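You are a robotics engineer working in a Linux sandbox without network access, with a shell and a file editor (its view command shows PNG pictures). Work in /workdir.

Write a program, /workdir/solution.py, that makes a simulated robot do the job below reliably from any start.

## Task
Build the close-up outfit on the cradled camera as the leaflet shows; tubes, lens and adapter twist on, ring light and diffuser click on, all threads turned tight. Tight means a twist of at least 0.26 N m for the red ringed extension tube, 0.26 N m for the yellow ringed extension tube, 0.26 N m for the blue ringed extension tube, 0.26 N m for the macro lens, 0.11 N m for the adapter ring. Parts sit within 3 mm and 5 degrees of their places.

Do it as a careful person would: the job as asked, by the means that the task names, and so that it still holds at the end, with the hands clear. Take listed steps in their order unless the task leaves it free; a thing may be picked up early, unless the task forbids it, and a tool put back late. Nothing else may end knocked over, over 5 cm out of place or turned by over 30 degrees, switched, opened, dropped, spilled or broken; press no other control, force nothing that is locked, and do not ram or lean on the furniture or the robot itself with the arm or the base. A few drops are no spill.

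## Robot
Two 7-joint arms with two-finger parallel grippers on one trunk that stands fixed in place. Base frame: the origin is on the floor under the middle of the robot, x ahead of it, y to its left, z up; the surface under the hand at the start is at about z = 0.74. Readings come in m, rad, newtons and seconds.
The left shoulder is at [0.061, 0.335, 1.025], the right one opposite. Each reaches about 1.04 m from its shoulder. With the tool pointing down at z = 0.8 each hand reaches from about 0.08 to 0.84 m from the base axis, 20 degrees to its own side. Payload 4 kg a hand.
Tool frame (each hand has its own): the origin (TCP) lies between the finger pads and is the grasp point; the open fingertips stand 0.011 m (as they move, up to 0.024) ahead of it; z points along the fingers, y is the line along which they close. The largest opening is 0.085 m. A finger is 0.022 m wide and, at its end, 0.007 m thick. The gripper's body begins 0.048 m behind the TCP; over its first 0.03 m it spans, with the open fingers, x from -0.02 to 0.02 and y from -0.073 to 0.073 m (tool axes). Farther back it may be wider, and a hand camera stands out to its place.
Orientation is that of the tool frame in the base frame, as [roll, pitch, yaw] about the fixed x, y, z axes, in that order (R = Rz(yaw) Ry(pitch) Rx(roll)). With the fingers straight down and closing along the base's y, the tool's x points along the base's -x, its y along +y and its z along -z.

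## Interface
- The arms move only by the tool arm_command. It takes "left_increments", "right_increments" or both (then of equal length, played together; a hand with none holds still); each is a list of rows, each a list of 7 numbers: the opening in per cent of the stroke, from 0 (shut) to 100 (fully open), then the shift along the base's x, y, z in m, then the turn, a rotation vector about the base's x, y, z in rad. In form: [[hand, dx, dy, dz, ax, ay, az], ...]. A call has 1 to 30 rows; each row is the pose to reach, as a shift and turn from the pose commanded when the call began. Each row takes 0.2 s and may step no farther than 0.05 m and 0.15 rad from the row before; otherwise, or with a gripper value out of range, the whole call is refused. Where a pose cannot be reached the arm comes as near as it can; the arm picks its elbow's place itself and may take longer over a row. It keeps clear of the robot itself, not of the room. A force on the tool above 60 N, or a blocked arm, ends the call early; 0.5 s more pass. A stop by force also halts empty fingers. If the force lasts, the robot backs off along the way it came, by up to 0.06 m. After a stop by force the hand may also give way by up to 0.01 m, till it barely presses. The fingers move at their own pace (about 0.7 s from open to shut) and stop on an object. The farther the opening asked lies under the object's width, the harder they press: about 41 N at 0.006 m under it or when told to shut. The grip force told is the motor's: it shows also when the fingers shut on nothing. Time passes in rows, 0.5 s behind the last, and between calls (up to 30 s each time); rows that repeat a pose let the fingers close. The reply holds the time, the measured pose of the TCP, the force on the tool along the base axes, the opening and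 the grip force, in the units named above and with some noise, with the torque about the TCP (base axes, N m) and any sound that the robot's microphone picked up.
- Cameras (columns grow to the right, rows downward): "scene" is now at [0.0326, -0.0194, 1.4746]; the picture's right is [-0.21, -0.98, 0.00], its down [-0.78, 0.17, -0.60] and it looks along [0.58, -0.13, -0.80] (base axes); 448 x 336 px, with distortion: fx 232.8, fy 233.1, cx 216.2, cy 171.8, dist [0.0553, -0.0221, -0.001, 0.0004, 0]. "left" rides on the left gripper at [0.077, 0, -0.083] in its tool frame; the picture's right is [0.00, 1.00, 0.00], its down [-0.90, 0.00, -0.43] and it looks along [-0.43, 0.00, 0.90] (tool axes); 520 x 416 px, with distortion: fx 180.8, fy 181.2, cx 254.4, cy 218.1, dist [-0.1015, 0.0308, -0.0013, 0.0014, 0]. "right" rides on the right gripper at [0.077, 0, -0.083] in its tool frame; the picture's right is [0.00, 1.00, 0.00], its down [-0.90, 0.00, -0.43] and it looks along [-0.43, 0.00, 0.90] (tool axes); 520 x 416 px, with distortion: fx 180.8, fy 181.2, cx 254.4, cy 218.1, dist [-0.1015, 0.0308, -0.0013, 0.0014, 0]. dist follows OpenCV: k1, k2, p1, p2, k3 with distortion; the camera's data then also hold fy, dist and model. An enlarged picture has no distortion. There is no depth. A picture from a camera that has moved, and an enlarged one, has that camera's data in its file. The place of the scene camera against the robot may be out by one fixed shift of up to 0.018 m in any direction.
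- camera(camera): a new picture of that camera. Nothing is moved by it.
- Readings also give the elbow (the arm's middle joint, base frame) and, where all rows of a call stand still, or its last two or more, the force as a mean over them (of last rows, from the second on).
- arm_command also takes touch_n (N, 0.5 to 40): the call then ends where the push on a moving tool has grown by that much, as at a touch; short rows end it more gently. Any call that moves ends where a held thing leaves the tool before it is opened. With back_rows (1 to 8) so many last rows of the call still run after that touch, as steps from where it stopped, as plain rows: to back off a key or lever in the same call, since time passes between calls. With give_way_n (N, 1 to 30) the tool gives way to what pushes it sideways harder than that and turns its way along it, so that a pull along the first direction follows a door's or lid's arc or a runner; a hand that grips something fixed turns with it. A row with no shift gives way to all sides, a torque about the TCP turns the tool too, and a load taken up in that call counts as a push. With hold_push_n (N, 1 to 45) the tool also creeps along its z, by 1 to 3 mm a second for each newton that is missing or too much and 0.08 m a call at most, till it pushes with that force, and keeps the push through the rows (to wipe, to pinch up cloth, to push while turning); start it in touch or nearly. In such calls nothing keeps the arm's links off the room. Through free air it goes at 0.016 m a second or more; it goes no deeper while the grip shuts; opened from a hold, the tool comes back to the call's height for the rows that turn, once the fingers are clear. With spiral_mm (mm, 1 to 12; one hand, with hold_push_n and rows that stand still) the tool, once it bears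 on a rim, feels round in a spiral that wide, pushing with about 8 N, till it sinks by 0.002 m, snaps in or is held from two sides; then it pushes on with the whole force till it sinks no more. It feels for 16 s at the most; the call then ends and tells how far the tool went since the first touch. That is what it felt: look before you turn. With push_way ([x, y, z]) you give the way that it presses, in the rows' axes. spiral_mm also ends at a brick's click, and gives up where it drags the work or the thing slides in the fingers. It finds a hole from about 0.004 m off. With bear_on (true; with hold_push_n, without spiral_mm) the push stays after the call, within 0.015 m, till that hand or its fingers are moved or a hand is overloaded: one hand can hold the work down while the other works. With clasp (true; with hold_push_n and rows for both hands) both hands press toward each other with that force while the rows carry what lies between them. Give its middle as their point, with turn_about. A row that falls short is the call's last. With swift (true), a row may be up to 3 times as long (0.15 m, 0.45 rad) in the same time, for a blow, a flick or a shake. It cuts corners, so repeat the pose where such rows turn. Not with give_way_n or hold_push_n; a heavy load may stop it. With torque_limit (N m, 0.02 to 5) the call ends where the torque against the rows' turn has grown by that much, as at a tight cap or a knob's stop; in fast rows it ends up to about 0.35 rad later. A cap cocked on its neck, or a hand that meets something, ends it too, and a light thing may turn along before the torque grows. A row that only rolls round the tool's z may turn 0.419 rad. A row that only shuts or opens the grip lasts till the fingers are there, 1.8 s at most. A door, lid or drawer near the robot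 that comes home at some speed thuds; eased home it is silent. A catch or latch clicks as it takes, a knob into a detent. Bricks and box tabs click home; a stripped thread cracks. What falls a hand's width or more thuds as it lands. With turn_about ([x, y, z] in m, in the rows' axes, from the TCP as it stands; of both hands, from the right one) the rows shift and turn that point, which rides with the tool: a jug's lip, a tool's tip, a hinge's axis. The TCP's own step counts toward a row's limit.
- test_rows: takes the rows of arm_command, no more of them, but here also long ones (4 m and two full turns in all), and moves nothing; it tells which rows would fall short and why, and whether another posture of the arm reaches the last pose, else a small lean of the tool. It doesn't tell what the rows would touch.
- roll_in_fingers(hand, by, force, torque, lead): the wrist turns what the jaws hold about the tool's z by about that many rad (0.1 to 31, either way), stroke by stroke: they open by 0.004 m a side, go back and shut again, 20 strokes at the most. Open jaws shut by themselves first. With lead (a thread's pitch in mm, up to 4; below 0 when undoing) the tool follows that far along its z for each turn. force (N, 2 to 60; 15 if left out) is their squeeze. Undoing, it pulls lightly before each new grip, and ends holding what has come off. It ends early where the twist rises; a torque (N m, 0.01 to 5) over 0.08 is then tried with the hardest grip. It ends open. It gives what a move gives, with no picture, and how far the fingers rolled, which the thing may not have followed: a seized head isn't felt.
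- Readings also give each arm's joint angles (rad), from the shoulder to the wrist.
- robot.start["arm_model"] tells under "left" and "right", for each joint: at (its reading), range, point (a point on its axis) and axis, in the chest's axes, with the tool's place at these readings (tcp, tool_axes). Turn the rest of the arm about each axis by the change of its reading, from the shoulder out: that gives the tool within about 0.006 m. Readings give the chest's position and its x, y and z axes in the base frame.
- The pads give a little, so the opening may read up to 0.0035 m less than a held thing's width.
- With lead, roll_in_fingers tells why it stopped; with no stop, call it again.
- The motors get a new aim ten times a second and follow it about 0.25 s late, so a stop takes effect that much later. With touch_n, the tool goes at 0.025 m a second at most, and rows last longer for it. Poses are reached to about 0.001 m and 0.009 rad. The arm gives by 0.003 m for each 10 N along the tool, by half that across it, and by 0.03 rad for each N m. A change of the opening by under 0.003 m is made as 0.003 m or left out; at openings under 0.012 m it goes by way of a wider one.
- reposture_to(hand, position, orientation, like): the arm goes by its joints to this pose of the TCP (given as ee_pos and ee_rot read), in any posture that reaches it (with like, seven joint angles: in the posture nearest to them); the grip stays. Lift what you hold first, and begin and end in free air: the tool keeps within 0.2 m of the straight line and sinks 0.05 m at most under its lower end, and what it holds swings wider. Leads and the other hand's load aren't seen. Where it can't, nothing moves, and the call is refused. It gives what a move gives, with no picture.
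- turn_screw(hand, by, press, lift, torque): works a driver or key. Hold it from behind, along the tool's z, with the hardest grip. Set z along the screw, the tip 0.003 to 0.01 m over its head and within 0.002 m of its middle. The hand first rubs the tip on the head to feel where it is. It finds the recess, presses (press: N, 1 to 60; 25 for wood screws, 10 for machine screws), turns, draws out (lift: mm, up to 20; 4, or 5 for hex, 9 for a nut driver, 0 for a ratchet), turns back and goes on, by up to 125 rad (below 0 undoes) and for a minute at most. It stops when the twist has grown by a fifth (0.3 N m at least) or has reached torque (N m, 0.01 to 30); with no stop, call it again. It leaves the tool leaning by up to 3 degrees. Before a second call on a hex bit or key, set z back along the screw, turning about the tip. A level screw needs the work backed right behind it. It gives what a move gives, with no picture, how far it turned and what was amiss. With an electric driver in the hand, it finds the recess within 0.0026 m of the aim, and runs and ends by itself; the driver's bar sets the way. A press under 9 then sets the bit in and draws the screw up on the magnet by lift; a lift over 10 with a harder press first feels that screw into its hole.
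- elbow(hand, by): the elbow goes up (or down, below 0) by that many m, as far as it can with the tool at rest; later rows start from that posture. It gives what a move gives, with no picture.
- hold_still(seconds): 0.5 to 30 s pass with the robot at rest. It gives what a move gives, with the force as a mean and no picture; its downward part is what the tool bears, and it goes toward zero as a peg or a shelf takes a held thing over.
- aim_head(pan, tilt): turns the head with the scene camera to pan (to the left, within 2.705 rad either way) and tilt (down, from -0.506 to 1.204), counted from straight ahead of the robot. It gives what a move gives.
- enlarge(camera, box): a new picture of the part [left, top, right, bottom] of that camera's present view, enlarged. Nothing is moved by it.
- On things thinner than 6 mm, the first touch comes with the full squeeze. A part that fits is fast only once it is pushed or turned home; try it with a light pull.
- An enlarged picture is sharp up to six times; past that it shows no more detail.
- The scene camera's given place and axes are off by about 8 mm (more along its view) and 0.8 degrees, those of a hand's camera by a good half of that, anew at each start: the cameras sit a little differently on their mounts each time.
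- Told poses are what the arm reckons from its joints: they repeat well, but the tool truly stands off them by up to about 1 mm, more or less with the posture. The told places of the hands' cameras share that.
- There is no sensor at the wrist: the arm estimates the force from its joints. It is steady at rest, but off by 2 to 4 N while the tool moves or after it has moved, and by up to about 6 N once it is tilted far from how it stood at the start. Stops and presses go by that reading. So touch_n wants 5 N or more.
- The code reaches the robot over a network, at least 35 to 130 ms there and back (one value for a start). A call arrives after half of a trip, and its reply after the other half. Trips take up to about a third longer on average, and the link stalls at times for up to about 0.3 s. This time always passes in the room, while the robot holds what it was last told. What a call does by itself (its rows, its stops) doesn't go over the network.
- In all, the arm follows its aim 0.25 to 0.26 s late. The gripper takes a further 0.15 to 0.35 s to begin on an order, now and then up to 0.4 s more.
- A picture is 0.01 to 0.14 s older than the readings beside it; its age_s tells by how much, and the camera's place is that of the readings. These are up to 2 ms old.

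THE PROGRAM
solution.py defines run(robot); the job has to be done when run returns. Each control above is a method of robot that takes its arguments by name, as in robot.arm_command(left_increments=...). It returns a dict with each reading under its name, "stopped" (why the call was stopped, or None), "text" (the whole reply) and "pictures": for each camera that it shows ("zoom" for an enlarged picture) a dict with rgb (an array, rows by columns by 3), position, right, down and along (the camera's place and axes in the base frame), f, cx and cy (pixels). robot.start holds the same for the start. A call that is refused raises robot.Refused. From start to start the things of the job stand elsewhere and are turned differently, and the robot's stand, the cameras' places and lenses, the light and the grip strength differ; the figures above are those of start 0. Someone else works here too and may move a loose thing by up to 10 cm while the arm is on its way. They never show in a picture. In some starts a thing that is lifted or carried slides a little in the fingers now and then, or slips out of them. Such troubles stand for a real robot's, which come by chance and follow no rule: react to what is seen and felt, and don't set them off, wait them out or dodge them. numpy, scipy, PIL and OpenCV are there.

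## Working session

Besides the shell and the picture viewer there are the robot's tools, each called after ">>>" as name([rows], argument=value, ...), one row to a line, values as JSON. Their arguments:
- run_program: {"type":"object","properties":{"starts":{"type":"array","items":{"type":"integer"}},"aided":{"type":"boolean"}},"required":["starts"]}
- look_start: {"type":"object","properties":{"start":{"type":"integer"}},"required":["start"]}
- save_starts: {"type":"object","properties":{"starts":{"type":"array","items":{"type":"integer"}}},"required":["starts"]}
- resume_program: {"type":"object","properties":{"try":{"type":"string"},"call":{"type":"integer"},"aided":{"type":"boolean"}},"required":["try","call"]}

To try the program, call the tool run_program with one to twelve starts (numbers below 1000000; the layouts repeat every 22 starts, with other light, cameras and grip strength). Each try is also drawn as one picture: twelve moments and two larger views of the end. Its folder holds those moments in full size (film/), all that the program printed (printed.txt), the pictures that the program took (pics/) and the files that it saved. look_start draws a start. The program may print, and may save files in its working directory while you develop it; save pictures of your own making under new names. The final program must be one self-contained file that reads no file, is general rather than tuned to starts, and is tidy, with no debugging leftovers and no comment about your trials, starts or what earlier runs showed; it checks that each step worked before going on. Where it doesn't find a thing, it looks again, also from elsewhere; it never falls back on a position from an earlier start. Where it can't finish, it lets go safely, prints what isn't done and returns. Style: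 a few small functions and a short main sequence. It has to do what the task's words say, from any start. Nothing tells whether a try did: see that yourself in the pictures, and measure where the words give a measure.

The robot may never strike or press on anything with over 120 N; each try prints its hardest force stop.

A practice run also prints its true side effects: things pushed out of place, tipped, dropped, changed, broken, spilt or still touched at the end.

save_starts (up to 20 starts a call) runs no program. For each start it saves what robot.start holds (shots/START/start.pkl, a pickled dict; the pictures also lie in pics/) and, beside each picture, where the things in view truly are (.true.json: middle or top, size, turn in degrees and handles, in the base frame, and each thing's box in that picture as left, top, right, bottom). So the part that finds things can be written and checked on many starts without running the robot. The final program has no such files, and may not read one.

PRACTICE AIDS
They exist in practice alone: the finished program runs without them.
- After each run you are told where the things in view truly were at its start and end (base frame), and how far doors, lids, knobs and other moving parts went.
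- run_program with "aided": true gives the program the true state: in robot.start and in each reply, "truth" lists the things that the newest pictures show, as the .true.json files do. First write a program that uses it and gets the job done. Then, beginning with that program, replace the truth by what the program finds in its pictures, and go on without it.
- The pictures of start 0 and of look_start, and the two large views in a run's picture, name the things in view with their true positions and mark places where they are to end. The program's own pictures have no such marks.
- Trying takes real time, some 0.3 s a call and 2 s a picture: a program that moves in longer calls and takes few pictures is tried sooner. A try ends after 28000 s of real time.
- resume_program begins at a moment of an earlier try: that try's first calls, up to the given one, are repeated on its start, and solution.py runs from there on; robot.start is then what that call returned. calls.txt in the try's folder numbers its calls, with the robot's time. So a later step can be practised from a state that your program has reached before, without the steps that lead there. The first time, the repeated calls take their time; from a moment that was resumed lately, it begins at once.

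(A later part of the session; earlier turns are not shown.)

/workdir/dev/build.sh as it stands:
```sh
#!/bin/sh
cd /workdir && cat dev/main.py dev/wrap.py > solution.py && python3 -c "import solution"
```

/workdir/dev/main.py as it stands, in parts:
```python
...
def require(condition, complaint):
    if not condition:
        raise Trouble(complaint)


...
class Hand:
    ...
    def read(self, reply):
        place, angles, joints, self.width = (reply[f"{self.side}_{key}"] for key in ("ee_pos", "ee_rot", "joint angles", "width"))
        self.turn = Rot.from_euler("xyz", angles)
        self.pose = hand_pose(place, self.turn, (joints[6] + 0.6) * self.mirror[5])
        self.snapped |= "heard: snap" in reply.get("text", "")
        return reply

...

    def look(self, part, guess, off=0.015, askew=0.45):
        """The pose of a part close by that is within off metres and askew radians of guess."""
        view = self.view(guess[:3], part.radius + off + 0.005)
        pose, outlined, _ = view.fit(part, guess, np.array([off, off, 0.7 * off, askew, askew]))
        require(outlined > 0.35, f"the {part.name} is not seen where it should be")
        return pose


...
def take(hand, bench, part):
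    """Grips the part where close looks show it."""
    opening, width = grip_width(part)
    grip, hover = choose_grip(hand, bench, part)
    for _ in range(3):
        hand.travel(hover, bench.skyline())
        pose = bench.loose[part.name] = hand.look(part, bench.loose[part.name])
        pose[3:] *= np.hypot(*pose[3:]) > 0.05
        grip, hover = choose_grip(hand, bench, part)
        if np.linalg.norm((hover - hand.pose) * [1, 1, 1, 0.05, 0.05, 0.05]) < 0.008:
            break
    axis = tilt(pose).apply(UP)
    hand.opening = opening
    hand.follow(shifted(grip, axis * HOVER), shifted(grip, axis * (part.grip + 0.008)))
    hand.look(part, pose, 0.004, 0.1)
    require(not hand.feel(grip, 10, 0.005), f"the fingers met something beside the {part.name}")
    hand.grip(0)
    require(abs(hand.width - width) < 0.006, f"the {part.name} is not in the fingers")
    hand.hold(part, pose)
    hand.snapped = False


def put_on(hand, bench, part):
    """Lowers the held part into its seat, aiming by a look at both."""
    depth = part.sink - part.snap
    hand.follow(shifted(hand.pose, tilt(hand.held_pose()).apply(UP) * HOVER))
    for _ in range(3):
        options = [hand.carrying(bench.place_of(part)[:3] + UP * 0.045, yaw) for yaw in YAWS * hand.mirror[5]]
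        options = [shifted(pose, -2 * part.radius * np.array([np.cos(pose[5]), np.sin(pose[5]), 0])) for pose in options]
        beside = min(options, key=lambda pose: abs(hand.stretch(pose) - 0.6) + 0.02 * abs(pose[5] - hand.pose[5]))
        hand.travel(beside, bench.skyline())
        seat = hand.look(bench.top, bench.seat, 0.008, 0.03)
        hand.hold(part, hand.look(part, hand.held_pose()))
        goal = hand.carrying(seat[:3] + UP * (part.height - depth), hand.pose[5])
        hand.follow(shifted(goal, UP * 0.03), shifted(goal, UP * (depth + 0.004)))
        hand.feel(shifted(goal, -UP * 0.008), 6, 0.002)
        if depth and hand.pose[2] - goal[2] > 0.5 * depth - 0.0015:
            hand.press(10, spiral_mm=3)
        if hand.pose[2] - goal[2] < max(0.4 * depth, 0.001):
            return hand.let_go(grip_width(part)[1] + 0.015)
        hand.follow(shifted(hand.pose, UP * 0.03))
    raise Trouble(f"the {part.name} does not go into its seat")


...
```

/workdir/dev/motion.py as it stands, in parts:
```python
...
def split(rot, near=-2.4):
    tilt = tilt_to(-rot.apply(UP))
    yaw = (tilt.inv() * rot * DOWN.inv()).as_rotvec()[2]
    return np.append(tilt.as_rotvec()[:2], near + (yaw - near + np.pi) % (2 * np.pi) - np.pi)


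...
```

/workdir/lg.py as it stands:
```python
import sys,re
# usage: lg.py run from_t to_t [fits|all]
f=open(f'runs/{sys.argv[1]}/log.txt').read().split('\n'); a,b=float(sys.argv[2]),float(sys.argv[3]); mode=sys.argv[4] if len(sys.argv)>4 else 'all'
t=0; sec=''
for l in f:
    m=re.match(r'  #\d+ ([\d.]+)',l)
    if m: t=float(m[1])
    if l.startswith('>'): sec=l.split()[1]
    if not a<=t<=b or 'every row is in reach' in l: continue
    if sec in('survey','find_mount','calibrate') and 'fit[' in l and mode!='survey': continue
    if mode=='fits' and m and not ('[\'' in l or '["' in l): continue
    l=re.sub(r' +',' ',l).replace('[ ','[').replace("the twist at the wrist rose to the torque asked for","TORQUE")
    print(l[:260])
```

View /workdir/runs/017_start0/film.png

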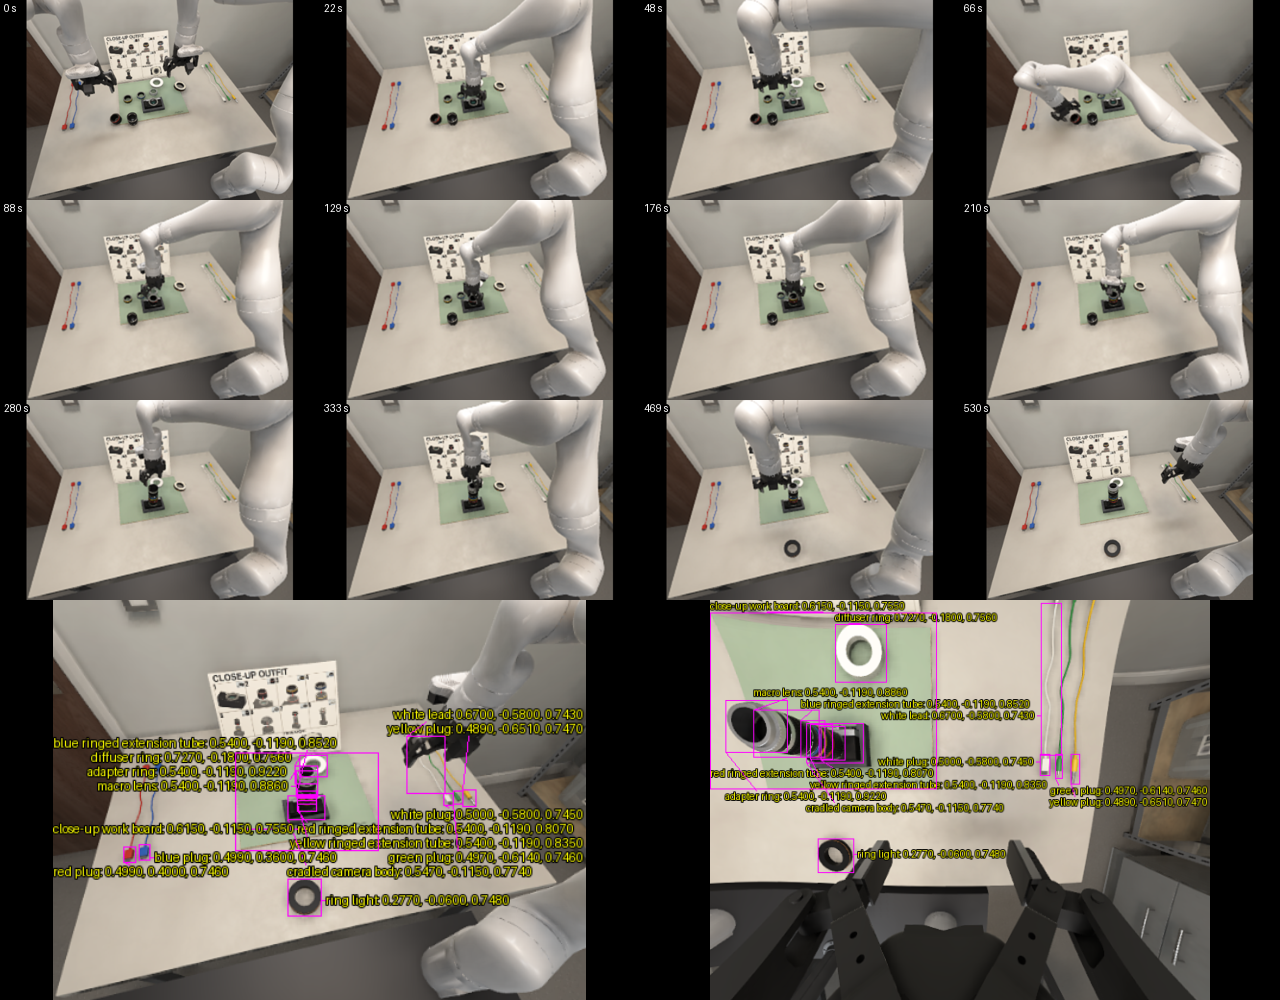

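```bash
cd /workdir; grep -h "spiral\|^cal\|TROUBLE" runs/017*/log.txt | cut -c1-420; cat > dev/stats.py <<'E'
import sys,re,glob,collections,numpy as np
R=collections.defaultdict(list); S=collections.defaultdict(list)
for pat in sys.argv[1:]:
  for f in sorted(glob.glob(f'/workdir/runs/{pat}*/log.txt')):
    sec='';k=0
    for l in open(f):
        if l.startswith('>'): sec=l.split()[1]; k=0
        m=re.match(r'   fit\[\d+\] (.*?) \[.*d=\[(.*?)\] q=(\S+) m=(\S+) (?:err=\[(.*?)\])?',l)
        if not m: continue
        e=np.array(m[5].split(),float) if m[5] else np.full(3,np.nan); q,mk=float(m[3]),float(m[4]); d=np.array(m[2].split(),float)
        if sec in('survey','find_mount'): S[m[1],np.hypot(*e[:2])<15].append(q*mk)
        else: R[sec+(str(k%2) if sec=='put_on' else ''),m[1]].append([q,mk,*e,*d]); k+=1
for k in sorted(S): v=np.sort(S[k]); print(k,len(v),v.round(2)[[0,len(v)//10,len(v)//2,-len(v)//10,-1]] if len(v)>9 else v.round(2))
for k in sorted(R):
    v=np.array(R[k]); print(f'{k[0]:10}{k[1]:13}{len(v):3} q {v[:,0].min():.2f} {np.median(v[:,0]):.2f} m {v[:,1].min():.2f} errxy {np.nanmedian(np.hypot(v[:,2],v[:,3])):.1f} {np.nanmax(np.hypot(v[:,2],v[:,3])):.1f} z {np.nanmin(v[:,4]):.1f} {np.nanmedian(v[:,4]):.1f} {np.nanmax(v[:,4]):.1f} | dxy {np.hypot(v[:,5],v[:,6]).max():.1f} dz {v[:,7].min():.1f} {v[:,7].max():.1f}')
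E
python3 dev/stats.py 017 2>/dev/null
```

```text
cal right [ 4.1425 -0.2183 -4.7819  0.7575  0.5701  4.6398] [ 0.5394 -0.1183  0.7907]
TROUBLE put_on stopped in row 12 (right hand): the held thing left the tool; the commanded pose is now the measured one
TROUBLE survey the ring light was not found
TROUBLE survey the ring light was not found
TROUBLE survey the ring light was not found
cal right [ 1.4283  2.6066  3.4241 12.139   1.2278 10.7565] [ 0.5898 -0.0193  0.7909]
cal left [-0.9801  5.4991 -2.1936 15.8738 -1.6444 -5.7646] [ 0.588  -0.0197  0.8275]
  #171 362.7 R arm_2 {'hold_push_n': 10, 'spiral_mm': 3} [ 0.5873 -0.0187  0.9415  0.0152 -0.0897  0.161 ] F=[1.1, -2.4, 5.9] w=0.0576 q=[ 0.1  1.2 -0.4] ['the right tool went since the first touch: [-0.0003, 0.0004, -0.0002]']
  #225 517.7 R arm_2 {'hold_push_n': 10, 'spiral_mm': 3} [ 0.581   0.016   0.973   0.0141 -0.102   0.1529] F=[3.0, 1.8, 4.9] w=0.0217 q=[ 0.1  1.3 -0.5] ['the right tool went since the first touch: [-0.0013, -0.0006, 0.0]']
cal right [-6.7248 -2.1939  1.7153  4.6809  5.9035 -1.5535] [ 0.5407 -0.0685  0.7906]
  #70 153.9 R arm_2 {'hold_push_n': 10, 'spiral_mm': 3} [ 0.5423 -0.0756  0.8551  0.2574  0.1674  2.1651] F=[0.8, 4.0, 0.5] w=0.0564 q=[0.4 1.1 1.5] ['the right tool went since the first touch: [-0.0023, -0.0019, -0.0037]', 'stopped in row 2 (right hand): it sank and bears again, or is held from two sides; the commanded pose is now the measured one']
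cal left [ 1.0616 -0.3227 14.8083  4.137  -6.3867 -5.5142] [ 0.5395 -0.0706  0.8469]
TROUBLE take the blue tube is not seen where it should be
cal right [0.9021 0.5755 0.0127 2.8835 8.6948 2.9351] [ 0.5903 -0.0184  0.7914]
cal left [ 4.9796  4.7853  0.767  11.3582  1.8391  2.618 ] [ 0.5892 -0.0192  0.8274]
  #166 338.2 R arm_2 {'hold_push_n': 10, 'spiral_mm': 3} [ 0.5917 -0.0176  0.9416 -0.002   0.0027  0.154 ] F=[-3.5, -7.9, 8.4] w=0.058 q=[ 0.1  1.4 -0.4] ['the right tool went since the first touch: [0.0011, 0.0009, 0.0]']
('adapter ring', np.False_) 24 [0.11 0.2  0.28 0.34 0.42]
('adapter ring', np.True_) 8 [0.58 0.63 0.66 0.7  0.7  0.71 0.71 0.73]
('blue tube', np.False_) 24 [0.   0.   0.   0.2  0.21]
('blue tube', np.True_) 8 [0.54 0.55 0.56 0.59 0.61 0.62 0.63 0.63]
('camera mount', np.False_) 3 [0. 0. 0.]
('camera mount', np.True_) 5 [0.27 0.65 0.67 0.68 0.72]
('diffuser', np.False_) 81 [0.03 0.05 0.19 0.25 0.3 ]
('diffuser', np.True_) 23 [0.62 0.65 0.77 0.81 0.82]
('macro lens', np.False_) 24 [0.12 0.18 0.28 0.51 0.54]
('macro lens', np.True_) 8 [0.57 0.58 0.59 0.59 0.64 0.64 0.73 0.74]
('red tube', np.False_) 19 [0.   0.   0.   0.   0.02]
('red tube', np.True_) 9 [0.07 0.12 0.21 0.65 0.66 0.66 0.68 0.68 0.69]
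('ring light', np.False_) 96 [0.03 0.05 0.22 0.41 0.43]
('ring light', np.True_) 8 [0.76 0.78 0.79 0.8  0.8  0.81 0.82 0.83]
('yellow tube', np.False_) 21 [0.   0.   0.   0.27 0.45]
('yellow tube', np.True_) 7 [0.42 0.63 0.64 0.64 0.65 0.65 0.65]
calibrate camera mount  28 q 0.63 0.73 m 1.00 errxy 4.1 6.8 z -6.4 0.3 3.0 | dxy 11.0 dz -4.7 3.5
calibrate red tube      14 q 0.57 0.73 m 1.00 errxy 4.6 6.3 z -4.1 -2.4 2.2 | dxy 6.9 dz -5.1 1.2
calibrate yellow tube    7 q 0.54 0.67 m 0.18 errxy 6.2 12.6 z 10.1 13.0 14.7 | dxy 14.0 dz 9.3 14.0
inspect   adapter ring   8 q 0.57 0.59 m 0.84 errxy 0.6 1.2 z -0.8 0.1 0.8 | dxy 0.6 dz -0.9 1.1
inspect   blue tube      8 q 0.60 0.64 m 1.00 errxy 1.1 2.1 z 0.1 0.4 1.0 | dxy 1.0 dz -0.4 0.5
inspect   diffuser       6 q 0.59 0.60 m 0.97 errxy 0.7 1.4 z -0.7 -0.6 -0.0 | dxy 0.5 dz -1.5 0.3
inspect   macro lens     8 q 0.76 0.80 m 0.92 errxy 0.8 1.2 z -0.9 -0.6 -0.2 | dxy 0.9 dz -1.1 -0.5
inspect   red tube       8 q 0.64 0.67 m 1.00 errxy 1.1 1.9 z -0.3 0.5 1.0 | dxy 1.3 dz 0.6 1.3
inspect   ring light     6 q 0.80 0.81 m 0.94 errxy 1.0 1.9 z 0.1 0.5 1.0 | dxy 0.9 dz -3.0 4.9
inspect   yellow tube    8 q 0.62 0.65 m 1.00 errxy 1.0 2.2 z -0.4 0.5 1.1 | dxy 0.8 dz -0.3 0.4
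put_on0   adapter ring   3 q 0.65 0.71 m 1.00 errxy 0.6 1.2 z -0.2 1.0 1.0 | dxy 1.3 dz 0.5 0.9
put_on0   blue tube      4 q 0.69 0.77 m 0.01 errxy 0.8 0.9 z 0.0 0.7 1.0 | dxy 1.0 dz -0.2 0.8
put_on0   camera mount   4 q 0.55 0.73 m 0.86 errxy 0.9 1.4 z -1.6 -0.8 -0.5 | dxy 0.8 dz -0.6 0.1
put_on0   macro lens     4 q 0.40 0.51 m 0.94 errxy 1.1 1.4 z -0.3 -0.1 -0.0 | dxy 1.0 dz -0.1 0.9
put_on0   red tube       4 q 0.68 0.77 m 0.73 errxy 1.0 2.0 z 0.1 0.3 0.5 | dxy 2.4 dz -0.9 -0.4
put_on0   ring light     3 q 0.81 0.82 m 1.00 errxy 1.6 2.2 z 0.5 1.4 1.8 | dxy 1.3 dz 0.3 1.0
put_on0   yellow tube    4 q 0.76 0.80 m 0.00 errxy 0.7 2.1 z -0.6 0.6 0.9 | dxy 3.8 dz -1.3 -0.1
put_on1   adapter ring   4 q 0.51 0.56 m 0.40 errxy 0.6 1.4 z -0.5 -0.2 0.6 | dxy 1.3 dz -1.5 -0.6
put_on1   blue tube      4 q 0.45 0.55 m 0.99 errxy 0.8 2.1 z -3.9 -1.5 -0.4 | dxy 1.5 dz -2.5 -1.9
put_on1   diffuser       3 q 0.42 0.45 m 0.59 errxy 0.7 1.7 z -1.2 -0.3 -0.0 | dxy 2.0 dz -1.7 -0.7
put_on1   macro lens     4 q 0.60 0.65 m 1.00 errxy 1.3 1.7 z -2.0 -1.5 -1.1 | dxy 0.8 dz -0.9 -0.4
put_on1   red tube       4 q 0.52 0.56 m 1.00 errxy 1.0 1.1 z -2.1 -1.1 -0.5 | dxy 1.6 dz -2.9 -0.9
put_on1   ring light     3 q 0.62 0.63 m 0.64 errxy 1.0 1.1 z -0.6 0.0 -0.0 | dxy 1.4 dz -1.6 -0.8
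put_on1   yellow tube    4 q 0.48 0.53 m 1.00 errxy 1.1 1.8 z -2.0 -1.9 -0.4 | dxy 2.4 dz -2.0 -0.3
take      adapter ring   9 q 0.53 0.59 m 1.00 errxy 1.1 1.7 z -0.0 0.7 1.3 | dxy 2.5 dz -3.1 0.1
take      blue tube     11 q 0.33 0.60 m 0.91 errxy 1.4 2.2 z -2.9 0.0 0.9 | dxy 5.8 dz -6.5 3.5
take      diffuser       6 q 0.58 0.71 m 0.88 errxy 1.4 1.9 z -0.4 0.5 1.8 | dxy 3.3 dz -3.1 -0.7
take      macro lens    10 q 0.76 0.80 m 0.88 errxy 0.7 1.3 z -1.4 -0.7 -0.3 | dxy 2.1 dz -4.8 3.0
take      red tube       8 q 0.53 0.60 m 0.97 errxy 0.8 2.5 z -0.6 0.5 1.2 | dxy 7.2 dz -3.3 -0.0
take      ring light     8 q 0.65 0.73 m 0.85 errxy 1.1 1.6 z -0.4 0.7 1.9 | dxy 4.1 dz -3.6 -0.6
take      yellow tube    8 q 0.48 0.59 m 0.98 errxy 1.3 1.6 z -2.9 0.0 1.1 | dxy 2.8 dz -4.5 2.5
```

```bash
cd /workdir; python3 lg.py 017_start15 190 260 | cut -c1-200
```

```text
 #80 191.0 R arm_2 [0.5396 -0.0685 0.8997 -0.004 -0.0088 -0.81 ] F=[1.1, -1.0, 0.0] w=0.0701 q=[-0. 1.1 -1.3] 
> inspect t=191.0 yellow tube
 #81 194.6 R arm_13 [0.5413 -0.0676 0.9031 -0.005 -0.0005 0.503 ] F=[1.1, -1.1, 0.8] w=0.0849 q=[0.2 1.1 -0.1] 
 fit[28] yellow tube [0.5418 -0.0682 0.8482] tilt=[0.7 -0.8] d=[0.4 -0.3 -0.1] q=0.62 m=1.00 err=[1.9 0.9 0.7] tilt=0
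 #83 196.7 R arm_6 [0.4499 -0.1001 1.0501 0.0015 0.0005 0.302 ] F=[0.3, -0.2, 1.7] w=0.0849 q=[0.1 1.4 -0.3] 
 #84 199.8 R repo0 [0.2494 -0.5806 1.0501 0.0035 -0.0048 -0.597 ] F=[2.1, 0.4, -0.3] w=0.0849 q=[-0. 1.3 0.3] 
 #85 203.1 L repo0 [0.4506 0.0998 1.0496 0.0027 0.0034 -0.299 ] F=[0.7, 2.4, -0.5] w=0.0853 q=[0.1 1.4 -0.3] 
> calibrate t=203.1
 #86 205.5 L arm_8 [0.4297 -0.1371 1.068 0.0006 0. 0.047 ] F=[0.9, 2.4, -0.4] w=0.0853 q=[0.2 1.7 -1. ] 
 #88 207.8 L arm_7 [0.5225 -0.068 0.9083 0.0027 -0.0042 0.653 ] F=[2.4, 2.2, 0.1] w=0.0853 q=[0.1 1.3 -1.4] 
 #90 210.7 L arm_10 [0.551 -0.0333 0.9238 -0.4231 0.0008 -0.2501] F=[2.8, 1.3, -1.4] w=0.0853 q=[0. 0.9 -0.3] 
 #92 213.6 L arm_10 [0.492 -0.0538 0.9583 -0.1495 -0.4009 -1.0532] F=[2.6, -0.1, 0.0] w=0.0853 q=[0.6 0.7 -0.2] 
 #94 216.7 L arm_11 [0.5219 -0.0929 0.9227 0.3769 -0.2004 -1.9479] F=[0.8, -0.4, 0.6] w=0.0853 q=[0.7 1.7 0.9] 
 #96 219.2 L arm_8 [0.5415 -0.0681 0.9093 0.0009 -0.0078 -2.548 ] F=[1.4, 0.8, -0.8] w=0.0853 q=[0.6 1.4 1.5] 
 #98 221.6 L arm_7 [0.5117 0.0522 1.0675 -0.0031 0.0072 -2.257 ] F=[0.5, 0.7, 0.7] w=0.0853 q=[0.4 1.6 1.4] 
cal left [1.0616 -0.3227 14.8083 4.137 -6.3867 -5.5142] [0.5395 -0.0706 0.8469]
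> take t=221.6 blue tube
 #101 224.7 L arm_10 [0.7377 0.18 0.8438 -0.3242 -0.0031 -2.3432] F=[1.6, 1.0, -2.2] w=0.0853 q=[0.5 1.3 2. ] 
 fit[36] blue tube [0.7423 0.1554 0.7619] tilt=[-18.8 0.2] d=[5.8 0.7 -6.5] q=0.56 m=1.00 err=[-0.8 -1.5 -1.6] tilt=18
 #104 226.4 L arm_3 [0.7402 0.1632 0.7902 -0.2558 -0.0647 -2.3383] F=[2.0, 0.5, -0.5] w=0.0763 q=[0.5 1.1 2. ] 
 fit[37] blue tube [0.7426 0.1555 0.7607] tilt=[-18.1 0.6] d=[0.4 0.2 -1.2] q=0.33 m=1.00 err=[-0.5 -1.3 -2.9] tilt=18
TROUBLE take the blue tube is not seen where it should be
 #106 227.5 L arm_1 [0.7401 0.1632 0.7901 -0.2565 -0.0654 -2.3383] F=[1.4, 0.5, -1.3] w=0.0763 q=[0.5 1.1 2. ] 
 #107 229.1 L arm_1 [0.7378 0.1741 0.833 -0.2565 -0.0654 -2.3383] F=[0.7, 1.9, -1.7] w=0.0763 q=[0.5 1.2 2. ] 
 #108 234.0 L arm_18 [0.4503 0.1001 1.0511 -0.005 0.0026 -0.306 ] F=[0.0, 1.5, -1.1] w=0.0853 q=[0.1 1.4 -0.3] 
 #109 236.9 L repo0 [0.2498 0.5805 1.0501 0.001 -0.0042 0.606 ] F=[1.8, 0.6, -1.5] w=0.0853 q=[-0. 1.3 0.3] 
 #110 239.7 R repo0 [0.45 -0.0992 1.05 -0.0024 0.0024 0.302 ] F=[0.6, 0.0, -0.8] w=0.0849 q=[0.1 1.4 -0.3] 
> survey t=239.7
 #111 241.6 R arm_6 [0.4403 0.0307 1.0409 0.0011 -0.252 -0.0018] F=[1.0, -0.3, 0.2] w=0.0849 q=[0.3 1.2 -1. ] 
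 #116 250.5 R arm_6 [0.4502 -0.1006 1.0503 0.003 -0.0043 0.297 ] F=[0.5, 0.6, 1.5] w=0.0849 q=[0.1 1.4 -0.3] 
 #117 253.5 R repo0 [0.2499 -0.5801 1.0498 0.0002 -0.0025 -0.6 ] F=[1.3, -0.9, 0.0] w=0.0849 q=[-0. 1.3 0.3] 
 #118 256.5 L repo0 [0.45 0.0991 1.0497 0.0012 0.0017 -0.297 ] F=[3.1, 2.2, -1.9] w=0.0853 q=[0.2 1.4 -0.4] 
> take t=256.5 blue tube
 #120 259.9 L arm_12 [0.7372 0.1812 0.8449 -0.3217 -0.0036 0.8482] F=[0.7, 1.2, -2.1] w=0.0853 q=[-0.2 1.3 -0.9] 
 fit[42] blue tube [0.742 0.155 0.762] tilt=[-17.3 -0.3] d=[5.3 0.2 -6.3] q=0.77 m=0.95 err=[-0.9 -1.7 -1.6] tilt=18
```

```bash
cd /workdir; python3 - <<'E'
s=open('dev/main.py').read()
def rep(a,b):
    global s
    assert s.count(a)==1,(s.count(a),a); s=s.replace(a,b)
rep('''    def look(self, part, guess, off=0.015, askew=0.45):''','''    def look(self, part, guess, off=0.015, askew=0.45, least=0.35):''')
rep('''require(outlined > 0.35,''','''require(outlined > least,''')
rep('''hand.look(part, pose, 0.004, 0.1)''','''hand.look(part, pose, 0.004, 0.1, least=0.25)''')
rep('''hand.look(bench.top, bench.seat, 0.008, 0.03)''','''hand.look(bench.top, bench.seat, 0.005, 0.03, least=0.25)''')
open('dev/main.py','w').write(s)
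E
sh dev/build.sh
```

```text
(no output)
```

>>> run_program(starts=[1,2,3,4,5,6,7,9,10,11,12,14], aided=true)

```text
start 1: the program ran to its end; ended at 510 s after 236 calls; force stops 0; side effects: none; picture: runs/018_start1/film.png
truly, at the start (base frame, m): red ringed extension tube middle [0.487, 0.086, 0.768], turned -69.0 degrees; yellow ringed extension tube middle [0.629, 0.095, 0.76], turned 28.0 degrees; blue ringed extension tube middle [0.705, 0.008, 0.757], turned -153.0 degrees; macro lens middle [0.503, -0.165, 0.778], turned 86.0 degrees; adapter ring middle [0.645, -0.09, 0.758], turned -90.0 degrees; ring light middle [0.641, -0.25, 0.756], turned -23.0 degrees; diffuser ring middle [0.727, -0.13, 0.756], turned -90.0 degrees; cradled camera body middle [0.547, -0.065, 0.774], turned -90.0 degrees; close-up work board middle [0.615, -0.065, 0.755], turned -90.0 degrees; white plug middle [0.5, -0.53, 0.745], turned -90.0 degrees; blue plug middle [0.499, 0.41, 0.746], turned -90.0 degrees; red plug middle [0.499, 0.45, 0.746], turned -90.0 degrees; green plug middle [0.497, -0.564, 0.746], turned -90.0 degrees; white lead middle [0.67, -0.53, 0.743]
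truly, at the end (base frame, m): red ringed extension tube middle [0.54, -0.068, 0.807], turned 160.0 degrees; yellow ringed extension tube middle [0.54, -0.068, 0.835], turned -104.0 degrees; blue ringed extension tube middle [0.54, -0.068, 0.852], turned -124.0 degrees; macro lens middle [0.54, -0.068, 0.886], turned 93.0 degrees; adapter ring middle [0.54, -0.068, 0.922], turned -135.0 degrees; ring light middle [0.54, -0.068, 0.933], turned 21.0 degrees; diffuser ring middle [0.54, -0.068, 0.944], turned -133.0 degrees; cradled camera body middle [0.547, -0.064, 0.774], turned -91.0 degrees; close-up work board middle [0.615, -0.065, 0.755], turned -90.0 degrees; red plug middle [0.499, 0.45, 0.746], turned -90.0 degrees; blue plug middle [0.499, 0.41, 0.746], turned -90.0 degrees
[127.7 #61 take] the yellow tube is not seen where it should be; trying again
end t 510.0

start 2: the program ran to its end; ended at 472 s after 262 calls; force stops 0; side effects: none; picture: runs/018_start2/film.png
truly, at the start (base frame, m): red ringed extension tube middle [0.508, 0.153, 0.768], turned -32.0 degrees; yellow ringed extension tube middle [0.663, 0.116, 0.76], turned -4.0 degrees; blue ringed extension tube middle [0.602, 0.189, 0.757], turned -177.0 degrees; macro lens middle [0.514, -0.274, 0.77], turned -52.0 degrees; adapter ring middle [0.758, 0.059, 0.758], turned 83.0 degrees; ring light middle [0.695, -0.213, 0.756], turned -117.0 degrees; diffuser ring middle [0.727, -0.08, 0.756], turned -90.0 degrees; blue plug middle [0.5, 0.46, 0.746], turned -90.0 degrees; red plug middle [0.5, 0.5, 0.746], turned -90.0 degrees; cradled camera body middle [0.547, -0.015, 0.774], turned -90.0 degrees; blue lead middle [0.67, 0.46, 0.743]; close-up work board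 middle [0.615, -0.015, 0.755], turned -90.0 degrees; red lead middle [0.67, 0.5, 0.743]
truly, at the end (base frame, m): red ringed extension tube middle [0.54, -0.019, 0.807], turned -153.0 degrees; yellow ringed extension tube middle [0.54, -0.019, 0.835], turned -124.0 degrees; blue ringed extension tube middle [0.54, -0.019, 0.852], turned 35.0 degrees; macro lens middle [0.54, -0.019, 0.886], turned -169.0 degrees; adapter ring middle [0.541, -0.021, 0.925], turned 20.0 degrees; ring light middle [0.695, -0.213, 0.756], turned -117.0 degrees; diffuser ring middle [0.727, -0.08, 0.756], turned -90.0 degrees; white plug middle [0.5, -0.48, 0.745], turned -90.0 degrees; green plug middle [0.497, -0.514, 0.746], turned -90.0 degrees; cradled camera body middle [0.547, -0.015, 0.774], turned -91.0 degrees; red plug middle [0.5, 0.5, 0.746], turned -90.0 degrees; blue plug middle [0.5, 0.46, 0.746], turned -90.0 degrees; yellow plug middle [0.489, -0.551, 0.747], turned -90.0 degrees; close-up work board middle [0.615, -0.015, 0.755], turned -90.0 degrees; white lead middle [0.67, -0.48, 0.743]
[336.7 #168 put_on] stopped in row 5 (right hand): the held thing left the tool; the commanded pose is now the measured one; trying again
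[383.9 #202 survey] the adapter ring was not found; trying again
[425.3 #232 survey] the adapter ring was not found; trying again
[468.7 #262 survey] Stopped: the adapter ring was not found. Not done: adapter ring, ring light, diffuser.
end t 468.7

start 3: the program ran to its end; ended at 502 s after 210 calls; force stops 0; side effects: none; picture: runs/018_start3/film.png
truly, at the start (base frame, m): red ringed extension tube middle [0.575, 0.019, 0.768], turned 151.0 degrees; yellow ringed extension tube middle [0.75, -0.072, 0.76], turned 44.0 degrees; blue ringed extension tube middle [0.756, 0.021, 0.757], turned 169.0 degrees; macro lens middle [0.551, -0.432, 0.77], turned 171.0 degrees; adapter ring middle [0.634, -0.113, 0.758], turned -25.0 degrees; ring light middle [0.669, -0.385, 0.755], turned 36.0 degrees; diffuser ring middle [0.727, -0.23, 0.756], turned -90.0 degrees; cradled camera body middle [0.547, -0.165, 0.774], turned -90.0 degrees; blue plug middle [0.499, 0.31, 0.746], turned -90.0 degrees; close-up work board middle [0.615, -0.165, 0.755], turned -90.0 degrees; red plug middle [0.499, 0.35, 0.746], turned -90.0 degrees
truly, at the end (base frame, m): red ringed extension tube middle [0.54, -0.168, 0.807], turned -112.0 degrees; yellow ringed extension tube middle [0.54, -0.168, 0.835], turned 84.0 degrees; blue ringed extension tube middle [0.54, -0.168, 0.852], turned -150.0 degrees; macro lens middle [0.54, -0.168, 0.886], turned -148.0 degrees; adapter ring middle [0.54, -0.168, 0.922], turned 91.0 degrees; ring light middle [0.54, -0.168, 0.933], turned -55.0 degrees; diffuser ring middle [0.54, -0.168, 0.944], turned -170.0 degrees; cradled camera body middle [0.547, -0.164, 0.774], turned -91.0 degrees; close-up work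 board middle [0.615, -0.165, 0.755], turned -90.0 degrees
end t 502.3

start 4: the program ran to its end; ended at 461 s after 213 calls; force stops 0; side effects: none; picture: runs/018_start4/film.png
truly, at the start (base frame, m): red ringed extension tube middle [0.454, 0.143, 0.766], turned -133.0 degrees; yellow ringed extension tube middle [0.758, -0.234, 0.76], turned 2.0 degrees; blue ringed extension tube middle [0.701, 0.001, 0.757], turned 156.0 degrees; macro lens middle [0.54, -0.263, 0.778], turned -17.0 degrees; adapter ring middle [0.645, -0.09, 0.758], turned -90.0 degrees; ring light middle [0.64, -0.217, 0.756], turned -90.0 degrees; diffuser ring middle [0.727, -0.13, 0.756], turned -90.0 degrees; cradled camera body middle [0.547, -0.065, 0.774], turned -90.0 degrees; close-up work board middle [0.615, -0.065, 0.755], turned -90.0 degrees; blue plug middle [0.5, 0.41, 0.746], turned -90.0 degrees; red plug middle [0.5, 0.45, 0.746], turned -90.0 degrees; blue lead middle [0.67, 0.41, 0.743]; red lead middle [0.67, 0.45, 0.743]; white plug middle [0.5, -0.53, 0.745], turned -90.0 degrees
truly, at the end (base frame, m): red ringed extension tube middle [0.54, -0.069, 0.807], turned 97.0 degrees; yellow ringed extension tube middle [0.54, -0.069, 0.835], turned -76.0 degrees; blue ringed extension tube middle [0.54, -0.069, 0.852], turned -176.0 degrees; macro lens middle [0.54, -0.069, 0.886], turned -170.0 degrees; adapter ring middle [0.54, -0.069, 0.922], turned -136.0 degrees; ring light middle [0.54, -0.069, 0.933], turned -46.0 degrees; diffuser ring middle [0.54, -0.069, 0.944], turned -133.0 degrees; cradled camera body middle [0.547, -0.065, 0.774], turned -91.0 degrees; close-up work board middle [0.615, -0.065, 0.755], turned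 -90.0 degrees; red plug middle [0.5, 0.45, 0.746], turned -90.0 degrees; blue plug middle [0.5, 0.41, 0.746], turned -90.0 degrees
end t 461.3

start 5: the program ran to its end; ended at 495 s after 216 calls; force stops 0; side effects: none; picture: runs/018_start5/film.png
truly, at the start (base frame, m): red ringed extension tube middle [0.551, -0.003, 0.768], turned 35.0 degrees; yellow ringed extension tube middle [0.806, -0.11, 0.76], turned -102.0 degrees; blue ringed extension tube middle [0.789, -0.359, 0.757], turned -116.0 degrees; macro lens middle [0.527, -0.353, 0.778], turned -101.0 degrees; adapter ring middle [0.695, -0.19, 0.758], turned -90.0 degrees; ring light middle [0.685, -0.364, 0.756], turned 79.0 degrees; diffuser ring middle [0.777, -0.23, 0.756], turned -90.0 degrees; blue plug middle [0.55, 0.31, 0.746], turned -90.0 degrees; cradled camera body middle [0.597, -0.165, 0.774], turned -90.0 degrees; red plug middle [0.55, 0.35, 0.746], turned -90.0 degrees; white plug middle [0.55, -0.63, 0.745], turned -90.0 degrees; blue lead middle [0.72, 0.31, 0.743]; close-up work board middle [0.665, -0.165, 0.755], turned -90.0 degrees; green plug middle [0.547, -0.664, 0.746], turned -90.0 degrees; red lead middle [0.72, 0.35, 0.743]; yellow plug middle [0.539, -0.701, 0.747], turned -90.0 degrees
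truly, at the end (base frame, m): red ringed extension tube middle [0.59, -0.169, 0.807], turned 98.0 degrees; yellow ringed extension tube middle [0.59, -0.169, 0.835], turned 102.0 degrees; blue ringed extension tube middle [0.59, -0.169, 0.852], turned -108.0 degrees; macro lens middle [0.59, -0.169, 0.886], turned -93.0 degrees; adapter ring middle [0.59, -0.169, 0.922], turned -136.0 degrees; ring light middle [0.59, -0.169, 0.933], turned 113.0 degrees; diffuser ring middle [0.59, -0.169, 0.944], turned -20.0 degrees; cradled camera body middle [0.598, -0.165, 0.774], turned -90.0 degrees; close-up work board middle [0.665, -0.165, 0.755], turned -90.0 degrees
end t 495.0

start 6: the program ran to its end; ended at 463 s after 216 calls; force stops 0; side effects: none; picture: runs/018_start6/film.png
truly, at the start (base frame, m): red ringed extension tube middle [0.46, -0.071, 0.768], turned -102.0 degrees; yellow ringed extension tube middle [0.66, 0.194, 0.76], turned -177.0 degrees; blue ringed extension tube middle [0.712, 0.096, 0.757], turned -98.0 degrees; macro lens middle [0.576, -0.168, 0.778], turned -178.0 degrees; adapter ring middle [0.645, 0.01, 0.758], turned -90.0 degrees; ring light middle [0.691, -0.17, 0.756], turned -95.0 degrees; diffuser ring middle [0.727, -0.03, 0.756], turned -90.0 degrees; cradled camera body middle [0.547, 0.035, 0.774], turned -90.0 degrees; close-up work board middle [0.615, 0.035, 0.755], turned -90.0 degrees; blue plug middle [0.499, 0.51, 0.746], turned -90.0 degrees; red plug middle [0.499, 0.55, 0.746], turned -90.0 degrees; white plug middle [0.5, -0.43, 0.745], turned -90.0 degrees; blue lead middle [0.67, 0.51, 0.743]
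truly, at the end (base frame, m): red ringed extension tube middle [0.54, 0.031, 0.807], turned 173.0 degrees; yellow ringed extension tube middle [0.54, 0.031, 0.835], turned 51.0 degrees; blue ringed extension tube middle [0.54, 0.031, 0.852], turned 128.0 degrees; macro lens middle [0.54, 0.031, 0.886], turned 121.0 degrees; adapter ring middle [0.54, 0.031, 0.922], turned -79.0 degrees; ring light middle [0.54, 0.031, 0.933], turned -85.0 degrees; diffuser ring middle [0.54, 0.031, 0.944], turned -113.0 degrees; cradled camera body middle [0.547, 0.035, 0.774], turned -91.0 degrees; close-up work board middle [0.615, 0.035, 0.755], turned -90.0 degrees; red plug middle [0.499, 0.55, 0.746], turned -90.0 degrees; blue plug middle [0.499, 0.51, 0.746], turned -90.0 degrees
end t 462.9

start 7: the program ran to its end; ended at 291 s after 133 calls; force stops 0; side effects: none; picture: runs/018_start7/film.png
truly, at the start (base frame, m): red ringed extension tube middle [0.505, 0.118, 0.768], turned 87.0 degrees; yellow ringed extension tube middle [0.623, 0.151, 0.759], turned -68.0 degrees; blue ringed extension tube middle [0.63, 0.009, 0.757], turned -11.0 degrees; macro lens middle [0.496, -0.327, 0.77], turned -71.0 degrees; adapter ring middle [0.645, -0.09, 0.758], turned -90.0 degrees; ring light middle [0.683, -0.274, 0.756], turned 114.0 degrees; diffuser ring middle [0.727, -0.13, 0.756], turned -90.0 degrees; blue plug middle [0.499, 0.41, 0.746], turned -90.0 degrees; red plug middle [0.499, 0.45, 0.746], turned -90.0 degrees; blue lead middle [0.67, 0.41, 0.743]; cradled camera body middle [0.547, -0.065, 0.774], turned -90.0 degrees; red lead middle [0.67, 0.45, 0.743]; close-up work board middle [0.615, -0.065, 0.755], turned -90.0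 degrees
truly, at the end (base frame, m): red ringed extension tube middle [0.516, 0.132, 0.768], turned -5.0 degrees; yellow ringed extension tube middle [0.623, 0.151, 0.759], turned -68.0 degrees; blue ringed extension tube middle [0.63, 0.009, 0.757], turned -11.0 degrees; macro lens middle [0.496, -0.327, 0.77], turned -71.0 degrees; adapter ring middle [0.645, -0.09, 0.758], turned -90.0 degrees; ring light middle [0.683, -0.274, 0.756], turned 114.0 degrees; diffuser ring middle [0.727, -0.13, 0.756], turned -90.0 degrees; white plug middle [0.5, -0.53, 0.745], turned -90.0 degrees; green plug middle [0.497, -0.564, 0.746], turned -90.0 degrees; cradled camera body middle [0.547, -0.065, 0.774], turned -90.0 degrees; red plug middle [0.499, 0.45, 0.746], turned -90.0 degrees; yellow plug middle [0.489, -0.601, 0.747], turned -90.0 degrees; blue plug middle [0.499, 0.41, 0.746], turned -90.0 degrees; close-up work board middle [0.615, -0.065, 0.755], turned -90.0 degrees; white lead middle [0.67, -0.53, 0.743]
[73.8 #39 put_on] stopped in row 10 (right hand): the held thing left the tool; the commanded pose is now the measured one; trying again
[143.3 #73 survey] the red tube was not found; trying again
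[214.1 #103 survey] the red tube was not found; trying again
[283.7 #133 survey] Stopped: the red tube was not found. Not done: red tube, yellow tube, blue tube, macro lens, adapter ring, ring light, diffuser.
end t 283.7

start 9: the program ran to its end; ended at 567 s after 277 calls; force stops 0; side effects: none; picture: runs/018_start9/film.png
truly, at the start (base frame, m): red ringed extension tube middle [0.54, 0.151, 0.76], turned 30.0 degrees; yellow ringed extension tube middle [0.701, 0.021, 0.76], turned -169.0 degrees; blue ringed extension tube middle [0.706, -0.061, 0.757], turned -163.0 degrees; macro lens middle [0.6, -0.291, 0.778], turned -76.0 degrees; adapter ring middle [0.681, -0.174, 0.758], turned 102.0 degrees; ring light middle [0.69, -0.267, 0.756], turned -90.0 degrees; diffuser ring middle [0.777, -0.18, 0.756], turned -90.0 degrees; cradled camera body middle [0.597, -0.115, 0.774], turned -90.0 degrees; close-up work board middle [0.665, -0.115, 0.755], turned -90.0 degrees; blue plug middle [0.549, 0.36, 0.746], turned -90.0 degrees
truly, at the end (base frame, m): red ringed extension tube middle [0.59, -0.119, 0.807], turned -101.0 degrees; yellow ringed extension tube middle [0.59, -0.119, 0.835], turned 140.0 degrees; blue ringed extension tube middle [0.59, -0.119, 0.852], turned -155.0 degrees; macro lens middle [0.59, -0.119, 0.886], turned -103.0 degrees; adapter ring middle [0.59, -0.119, 0.922], turned 117.0 degrees; ring light middle [0.59, -0.119, 0.933], turned -116.0 degrees; diffuser ring middle [0.59, -0.119, 0.944], turned -147.0 degrees; cradled camera body middle [0.597, -0.115, 0.774], turned -91.0 degrees; close-up work board middle [0.665, -0.115, 0.755], turned -90.0 degrees
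[121.1 #60 put_on] stopped in row 5 (right hand): the held thing left the tool; the commanded pose is now the measured one; trying again
[148.4 #79 put_on] stopped in row 2 (right hand): the held thing left the tool; the commanded pose is now the measured one; trying again
[289.8 #143 take] the macro lens is not seen where it should be; trying again
the ring light does not sit right; trying again
end t 566.5

start 10: the program ran to its end; ended at 533 s after 251 calls; force stops 0; side effects: none; picture: runs/018_start10/film.png
truly, at the start (base frame, m): red ringed extension tube middle [0.579, 0.19, 0.768], turned -98.0 degrees; yellow ringed extension tube middle [0.709, 0.239, 0.76], turned 50.0 degrees; blue ringed extension tube middle [0.666, 0.116, 0.757], turned -93.0 degrees; macro lens middle [0.489, 0.206, 0.778], turned 101.0 degrees; adapter ring middle [0.645, 0.01, 0.758], turned -90.0 degrees; ring light middle [0.691, -0.165, 0.756], turned -85.0 degrees; diffuser ring middle [0.727, -0.03, 0.756], turned -90.0 degrees; cradled camera body middle [0.547, 0.035, 0.774], turned -90.0 degrees; close-up work board middle [0.615, 0.035, 0.755], turned -90.0 degrees; white plug middle [0.5, -0.43, 0.745], turned -90.0 degrees; green plug middle [0.497, -0.464, 0.746], turned -90.0 degrees; blue plug middle [0.499, 0.51, 0.746], turned -90.0 degrees; white lead middle [0.67, -0.43, 0.743]; yellow plug middle [0.489, -0.501, 0.747], turned -90.0 degrees; green lead middle [0.67, -0.465, 0.743]; red plug middle [0.499, 0.55, 0.746], turned -90.0 degrees
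truly, at the end (base frame, m): red ringed extension tube middle [0.54, 0.031, 0.807], turned 131.0 degrees; yellow ringed extension tube middle [0.54, 0.031, 0.835], turned -7.0 degrees; blue ringed extension tube middle [0.539, 0.031, 0.852], turned 148.0 degrees; macro lens middle [0.539, 0.031, 0.886], turned 39.0 degrees; adapter ring middle [0.539, 0.031, 0.922], turned -68.0 degrees; ring light middle [0.54, 0.031, 0.933], turned -76.0 degrees; diffuser ring middle [0.54, 0.031, 0.944], turned -112.0 degrees; cradled camera body middle [0.547, 0.035, 0.774], turned -91.0 degrees; close-up work board middle [0.615, 0.035, 0.755], turned -90.0 degrees; red plug middle [0.499, 0.55, 0.746], turned -90.0 degrees; blue plug middle [0.499, 0.51, 0.746], turned -90.0 degrees
end t 532.5

start 11: the program ran to its end; ended at 489 s after 228 calls; force stops 0; side effects: none; picture: runs/018_start11/film.png
truly, at the start (base frame, m): red ringed extension tube middle [0.61, 0.177, 0.76], turned -77.0 degrees; yellow ringed extension tube middle [0.625, 0.09, 0.76], turned -3.0 degrees; blue ringed extension tube middle [0.678, 0.01, 0.757], turned 85.0 degrees; macro lens middle [0.437, -0.212, 0.775], turned 59.0 degrees; adapter ring middle [0.645, -0.09, 0.758], turned -90.0 degrees; ring light middle [0.665, -0.26, 0.756], turned 122.0 degrees; diffuser ring middle [0.727, -0.13, 0.756], turned -90.0 degrees; cradled camera body middle [0.547, -0.065, 0.774], turned -90.0 degrees; close-up work board middle [0.615, -0.065, 0.755], turned -90.0 degrees; blue plug middle [0.5, 0.41, 0.746], turned -90.0 degrees
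truly, at the end (base frame, m): red ringed extension tube middle [0.54, -0.069, 0.807], turned 152.0 degrees; yellow ringed extension tube middle [0.54, -0.069, 0.835], turned 37.0 degrees; blue ringed extension tube middle [0.54, -0.069, 0.852], turned 126.0 degrees; macro lens middle [0.54, -0.069, 0.886], turned -63.0 degrees; adapter ring middle [0.54, -0.069, 0.922], turned -138.0 degrees; ring light middle [0.54, -0.069, 0.933], turned 166.0 degrees; diffuser ring middle [0.54, -0.069, 0.944], turned -134.0 degrees; cradled camera body middle [0.547, -0.065, 0.774], turned -91.0 degrees; close-up work board middle [0.615, -0.065, 0.755], turned -90.0 degrees; red plug middle [0.5, 0.45, 0.746], turned -90.0 degrees; blue plug middle [0.5, 0.41, 0.746], turned -90.0 degrees
[254.6 #114 take] the macro lens is not seen where it should be; trying again
end t 488.9

start 12: the program ran to its end; ended at 495 s after 219 calls; force stops 0; side effects: none; picture: runs/018_start12/film.png
truly, at the start (base frame, m): red ringed extension tube middle [0.501, 0.086, 0.768], turned -127.0 degrees; yellow ringed extension tube middle [0.64, 0.073, 0.76], turned 159.0 degrees; blue ringed extension tube middle [0.729, -0.067, 0.757], turned -48.0 degrees; macro lens middle [0.556, -0.305, 0.778], turned 121.0 degrees; adapter ring middle [0.645, -0.14, 0.758], turned -90.0 degrees; ring light middle [0.692, -0.298, 0.756], turned 30.0 degrees; diffuser ring middle [0.727, -0.18, 0.756], turned -90.0 degrees; cradled camera body middle [0.547, -0.115, 0.774], turned -90.0 degrees; close-up work board middle [0.615, -0.115, 0.755], turned -90.0 degrees; blue plug middle [0.499, 0.36, 0.746], turned -90.0 degrees; white plug middle [0.5, -0.58, 0.745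], turned -90.0 degrees; red plug middle [0.499, 0.4, 0.746], turned -90.0 degrees
truly, at the end (base frame, m): red ringed extension tube middle [0.54, -0.119, 0.807], turned 102.0 degrees; yellow ringed extension tube middle [0.54, -0.119, 0.835], turned -121.0 degrees; blue ringed extension tube middle [0.54, -0.119, 0.852], turned -19.0 degrees; macro lens middle [0.54, -0.119, 0.886], turned 163.0 degrees; adapter ring middle [0.54, -0.119, 0.922], turned -160.0 degrees; ring light middle [0.54, -0.119, 0.933], turned 87.0 degrees; diffuser ring middle [0.54, -0.119, 0.944], turned -156.0 degrees; cradled camera body middle [0.547, -0.115, 0.774], turned -91.0 degrees; close-up work board middle [0.615, -0.115, 0.755], turned -90.0 degrees; red plug middle [0.499, 0.4, 0.746], turned -90.0 degrees; blue plug middle [0.499, 0.36, 0.746], turned -90.0 degrees
end t 494.5

start 14: the program ran to its end; ended at 579 s after 280 calls; force stops 0; side effects: none; picture: runs/018_start14/film.png
truly, at the start (base frame, m): red ringed extension tube middle [0.52, 0.156, 0.768], turned -56.0 degrees; yellow ringed extension tube middle [0.66, 0.19, 0.76], turned 90.0 degrees; blue ringed extension tube middle [0.696, 0.07, 0.757], turned -22.0 degrees; macro lens middle [0.492, -0.202, 0.778], turned 19.0 degrees; adapter ring middle [0.645, -0.04, 0.758], turned -90.0 degrees; ring light middle [0.723, -0.227, 0.756], turned -151.0 degrees; diffuser ring middle [0.727, -0.08, 0.756], turned -90.0 degrees; cradled camera body middle [0.547, -0.015, 0.774], turned -90.0 degrees; blue plug middle [0.5, 0.46, 0.746], turned -90.0 degrees; close-up work board middle [0.615, -0.015, 0.755], turned -90.0 degrees; red plug middle [0.5, 0.5, 0.746],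 turned -90.0 degrees; blue lead middle [0.67, 0.46, 0.743]; white plug middle [0.5, -0.48, 0.745], turned -90.0 degrees
truly, at the end (base frame, m): red ringed extension tube middle [0.54, -0.018, 0.807], turned -166.0 degrees; yellow ringed extension tube middle [0.54, -0.018, 0.835], turned 63.0 degrees; blue ringed extension tube middle [0.54, -0.018, 0.852], turned -147.0 degrees; macro lens middle [0.54, -0.018, 0.886], turned -100.0 degrees; adapter ring middle [0.54, -0.018, 0.922], turned -101.0 degrees; ring light middle [0.54, -0.018, 0.933], turned -165.0 degrees; diffuser ring middle [0.54, -0.018, 0.944], turned -137.0 degrees; cradled camera body middle [0.547, -0.014, 0.774], turned -90.0 degrees; close-up work board middle [0.615, -0.015, 0.755], turned -90.0 degrees; red plug middle [0.5, 0.5, 0.746], turned -90.0 degrees; blue plug middle [0.5, 0.46, 0.746], turned -90.0 degrees
[236.4 #115 put_on] stopped in row 6 (right hand): the held thing left the tool; the commanded pose is now the measured one; trying again
the ring light does not sit right; trying again
end t 579.4
```

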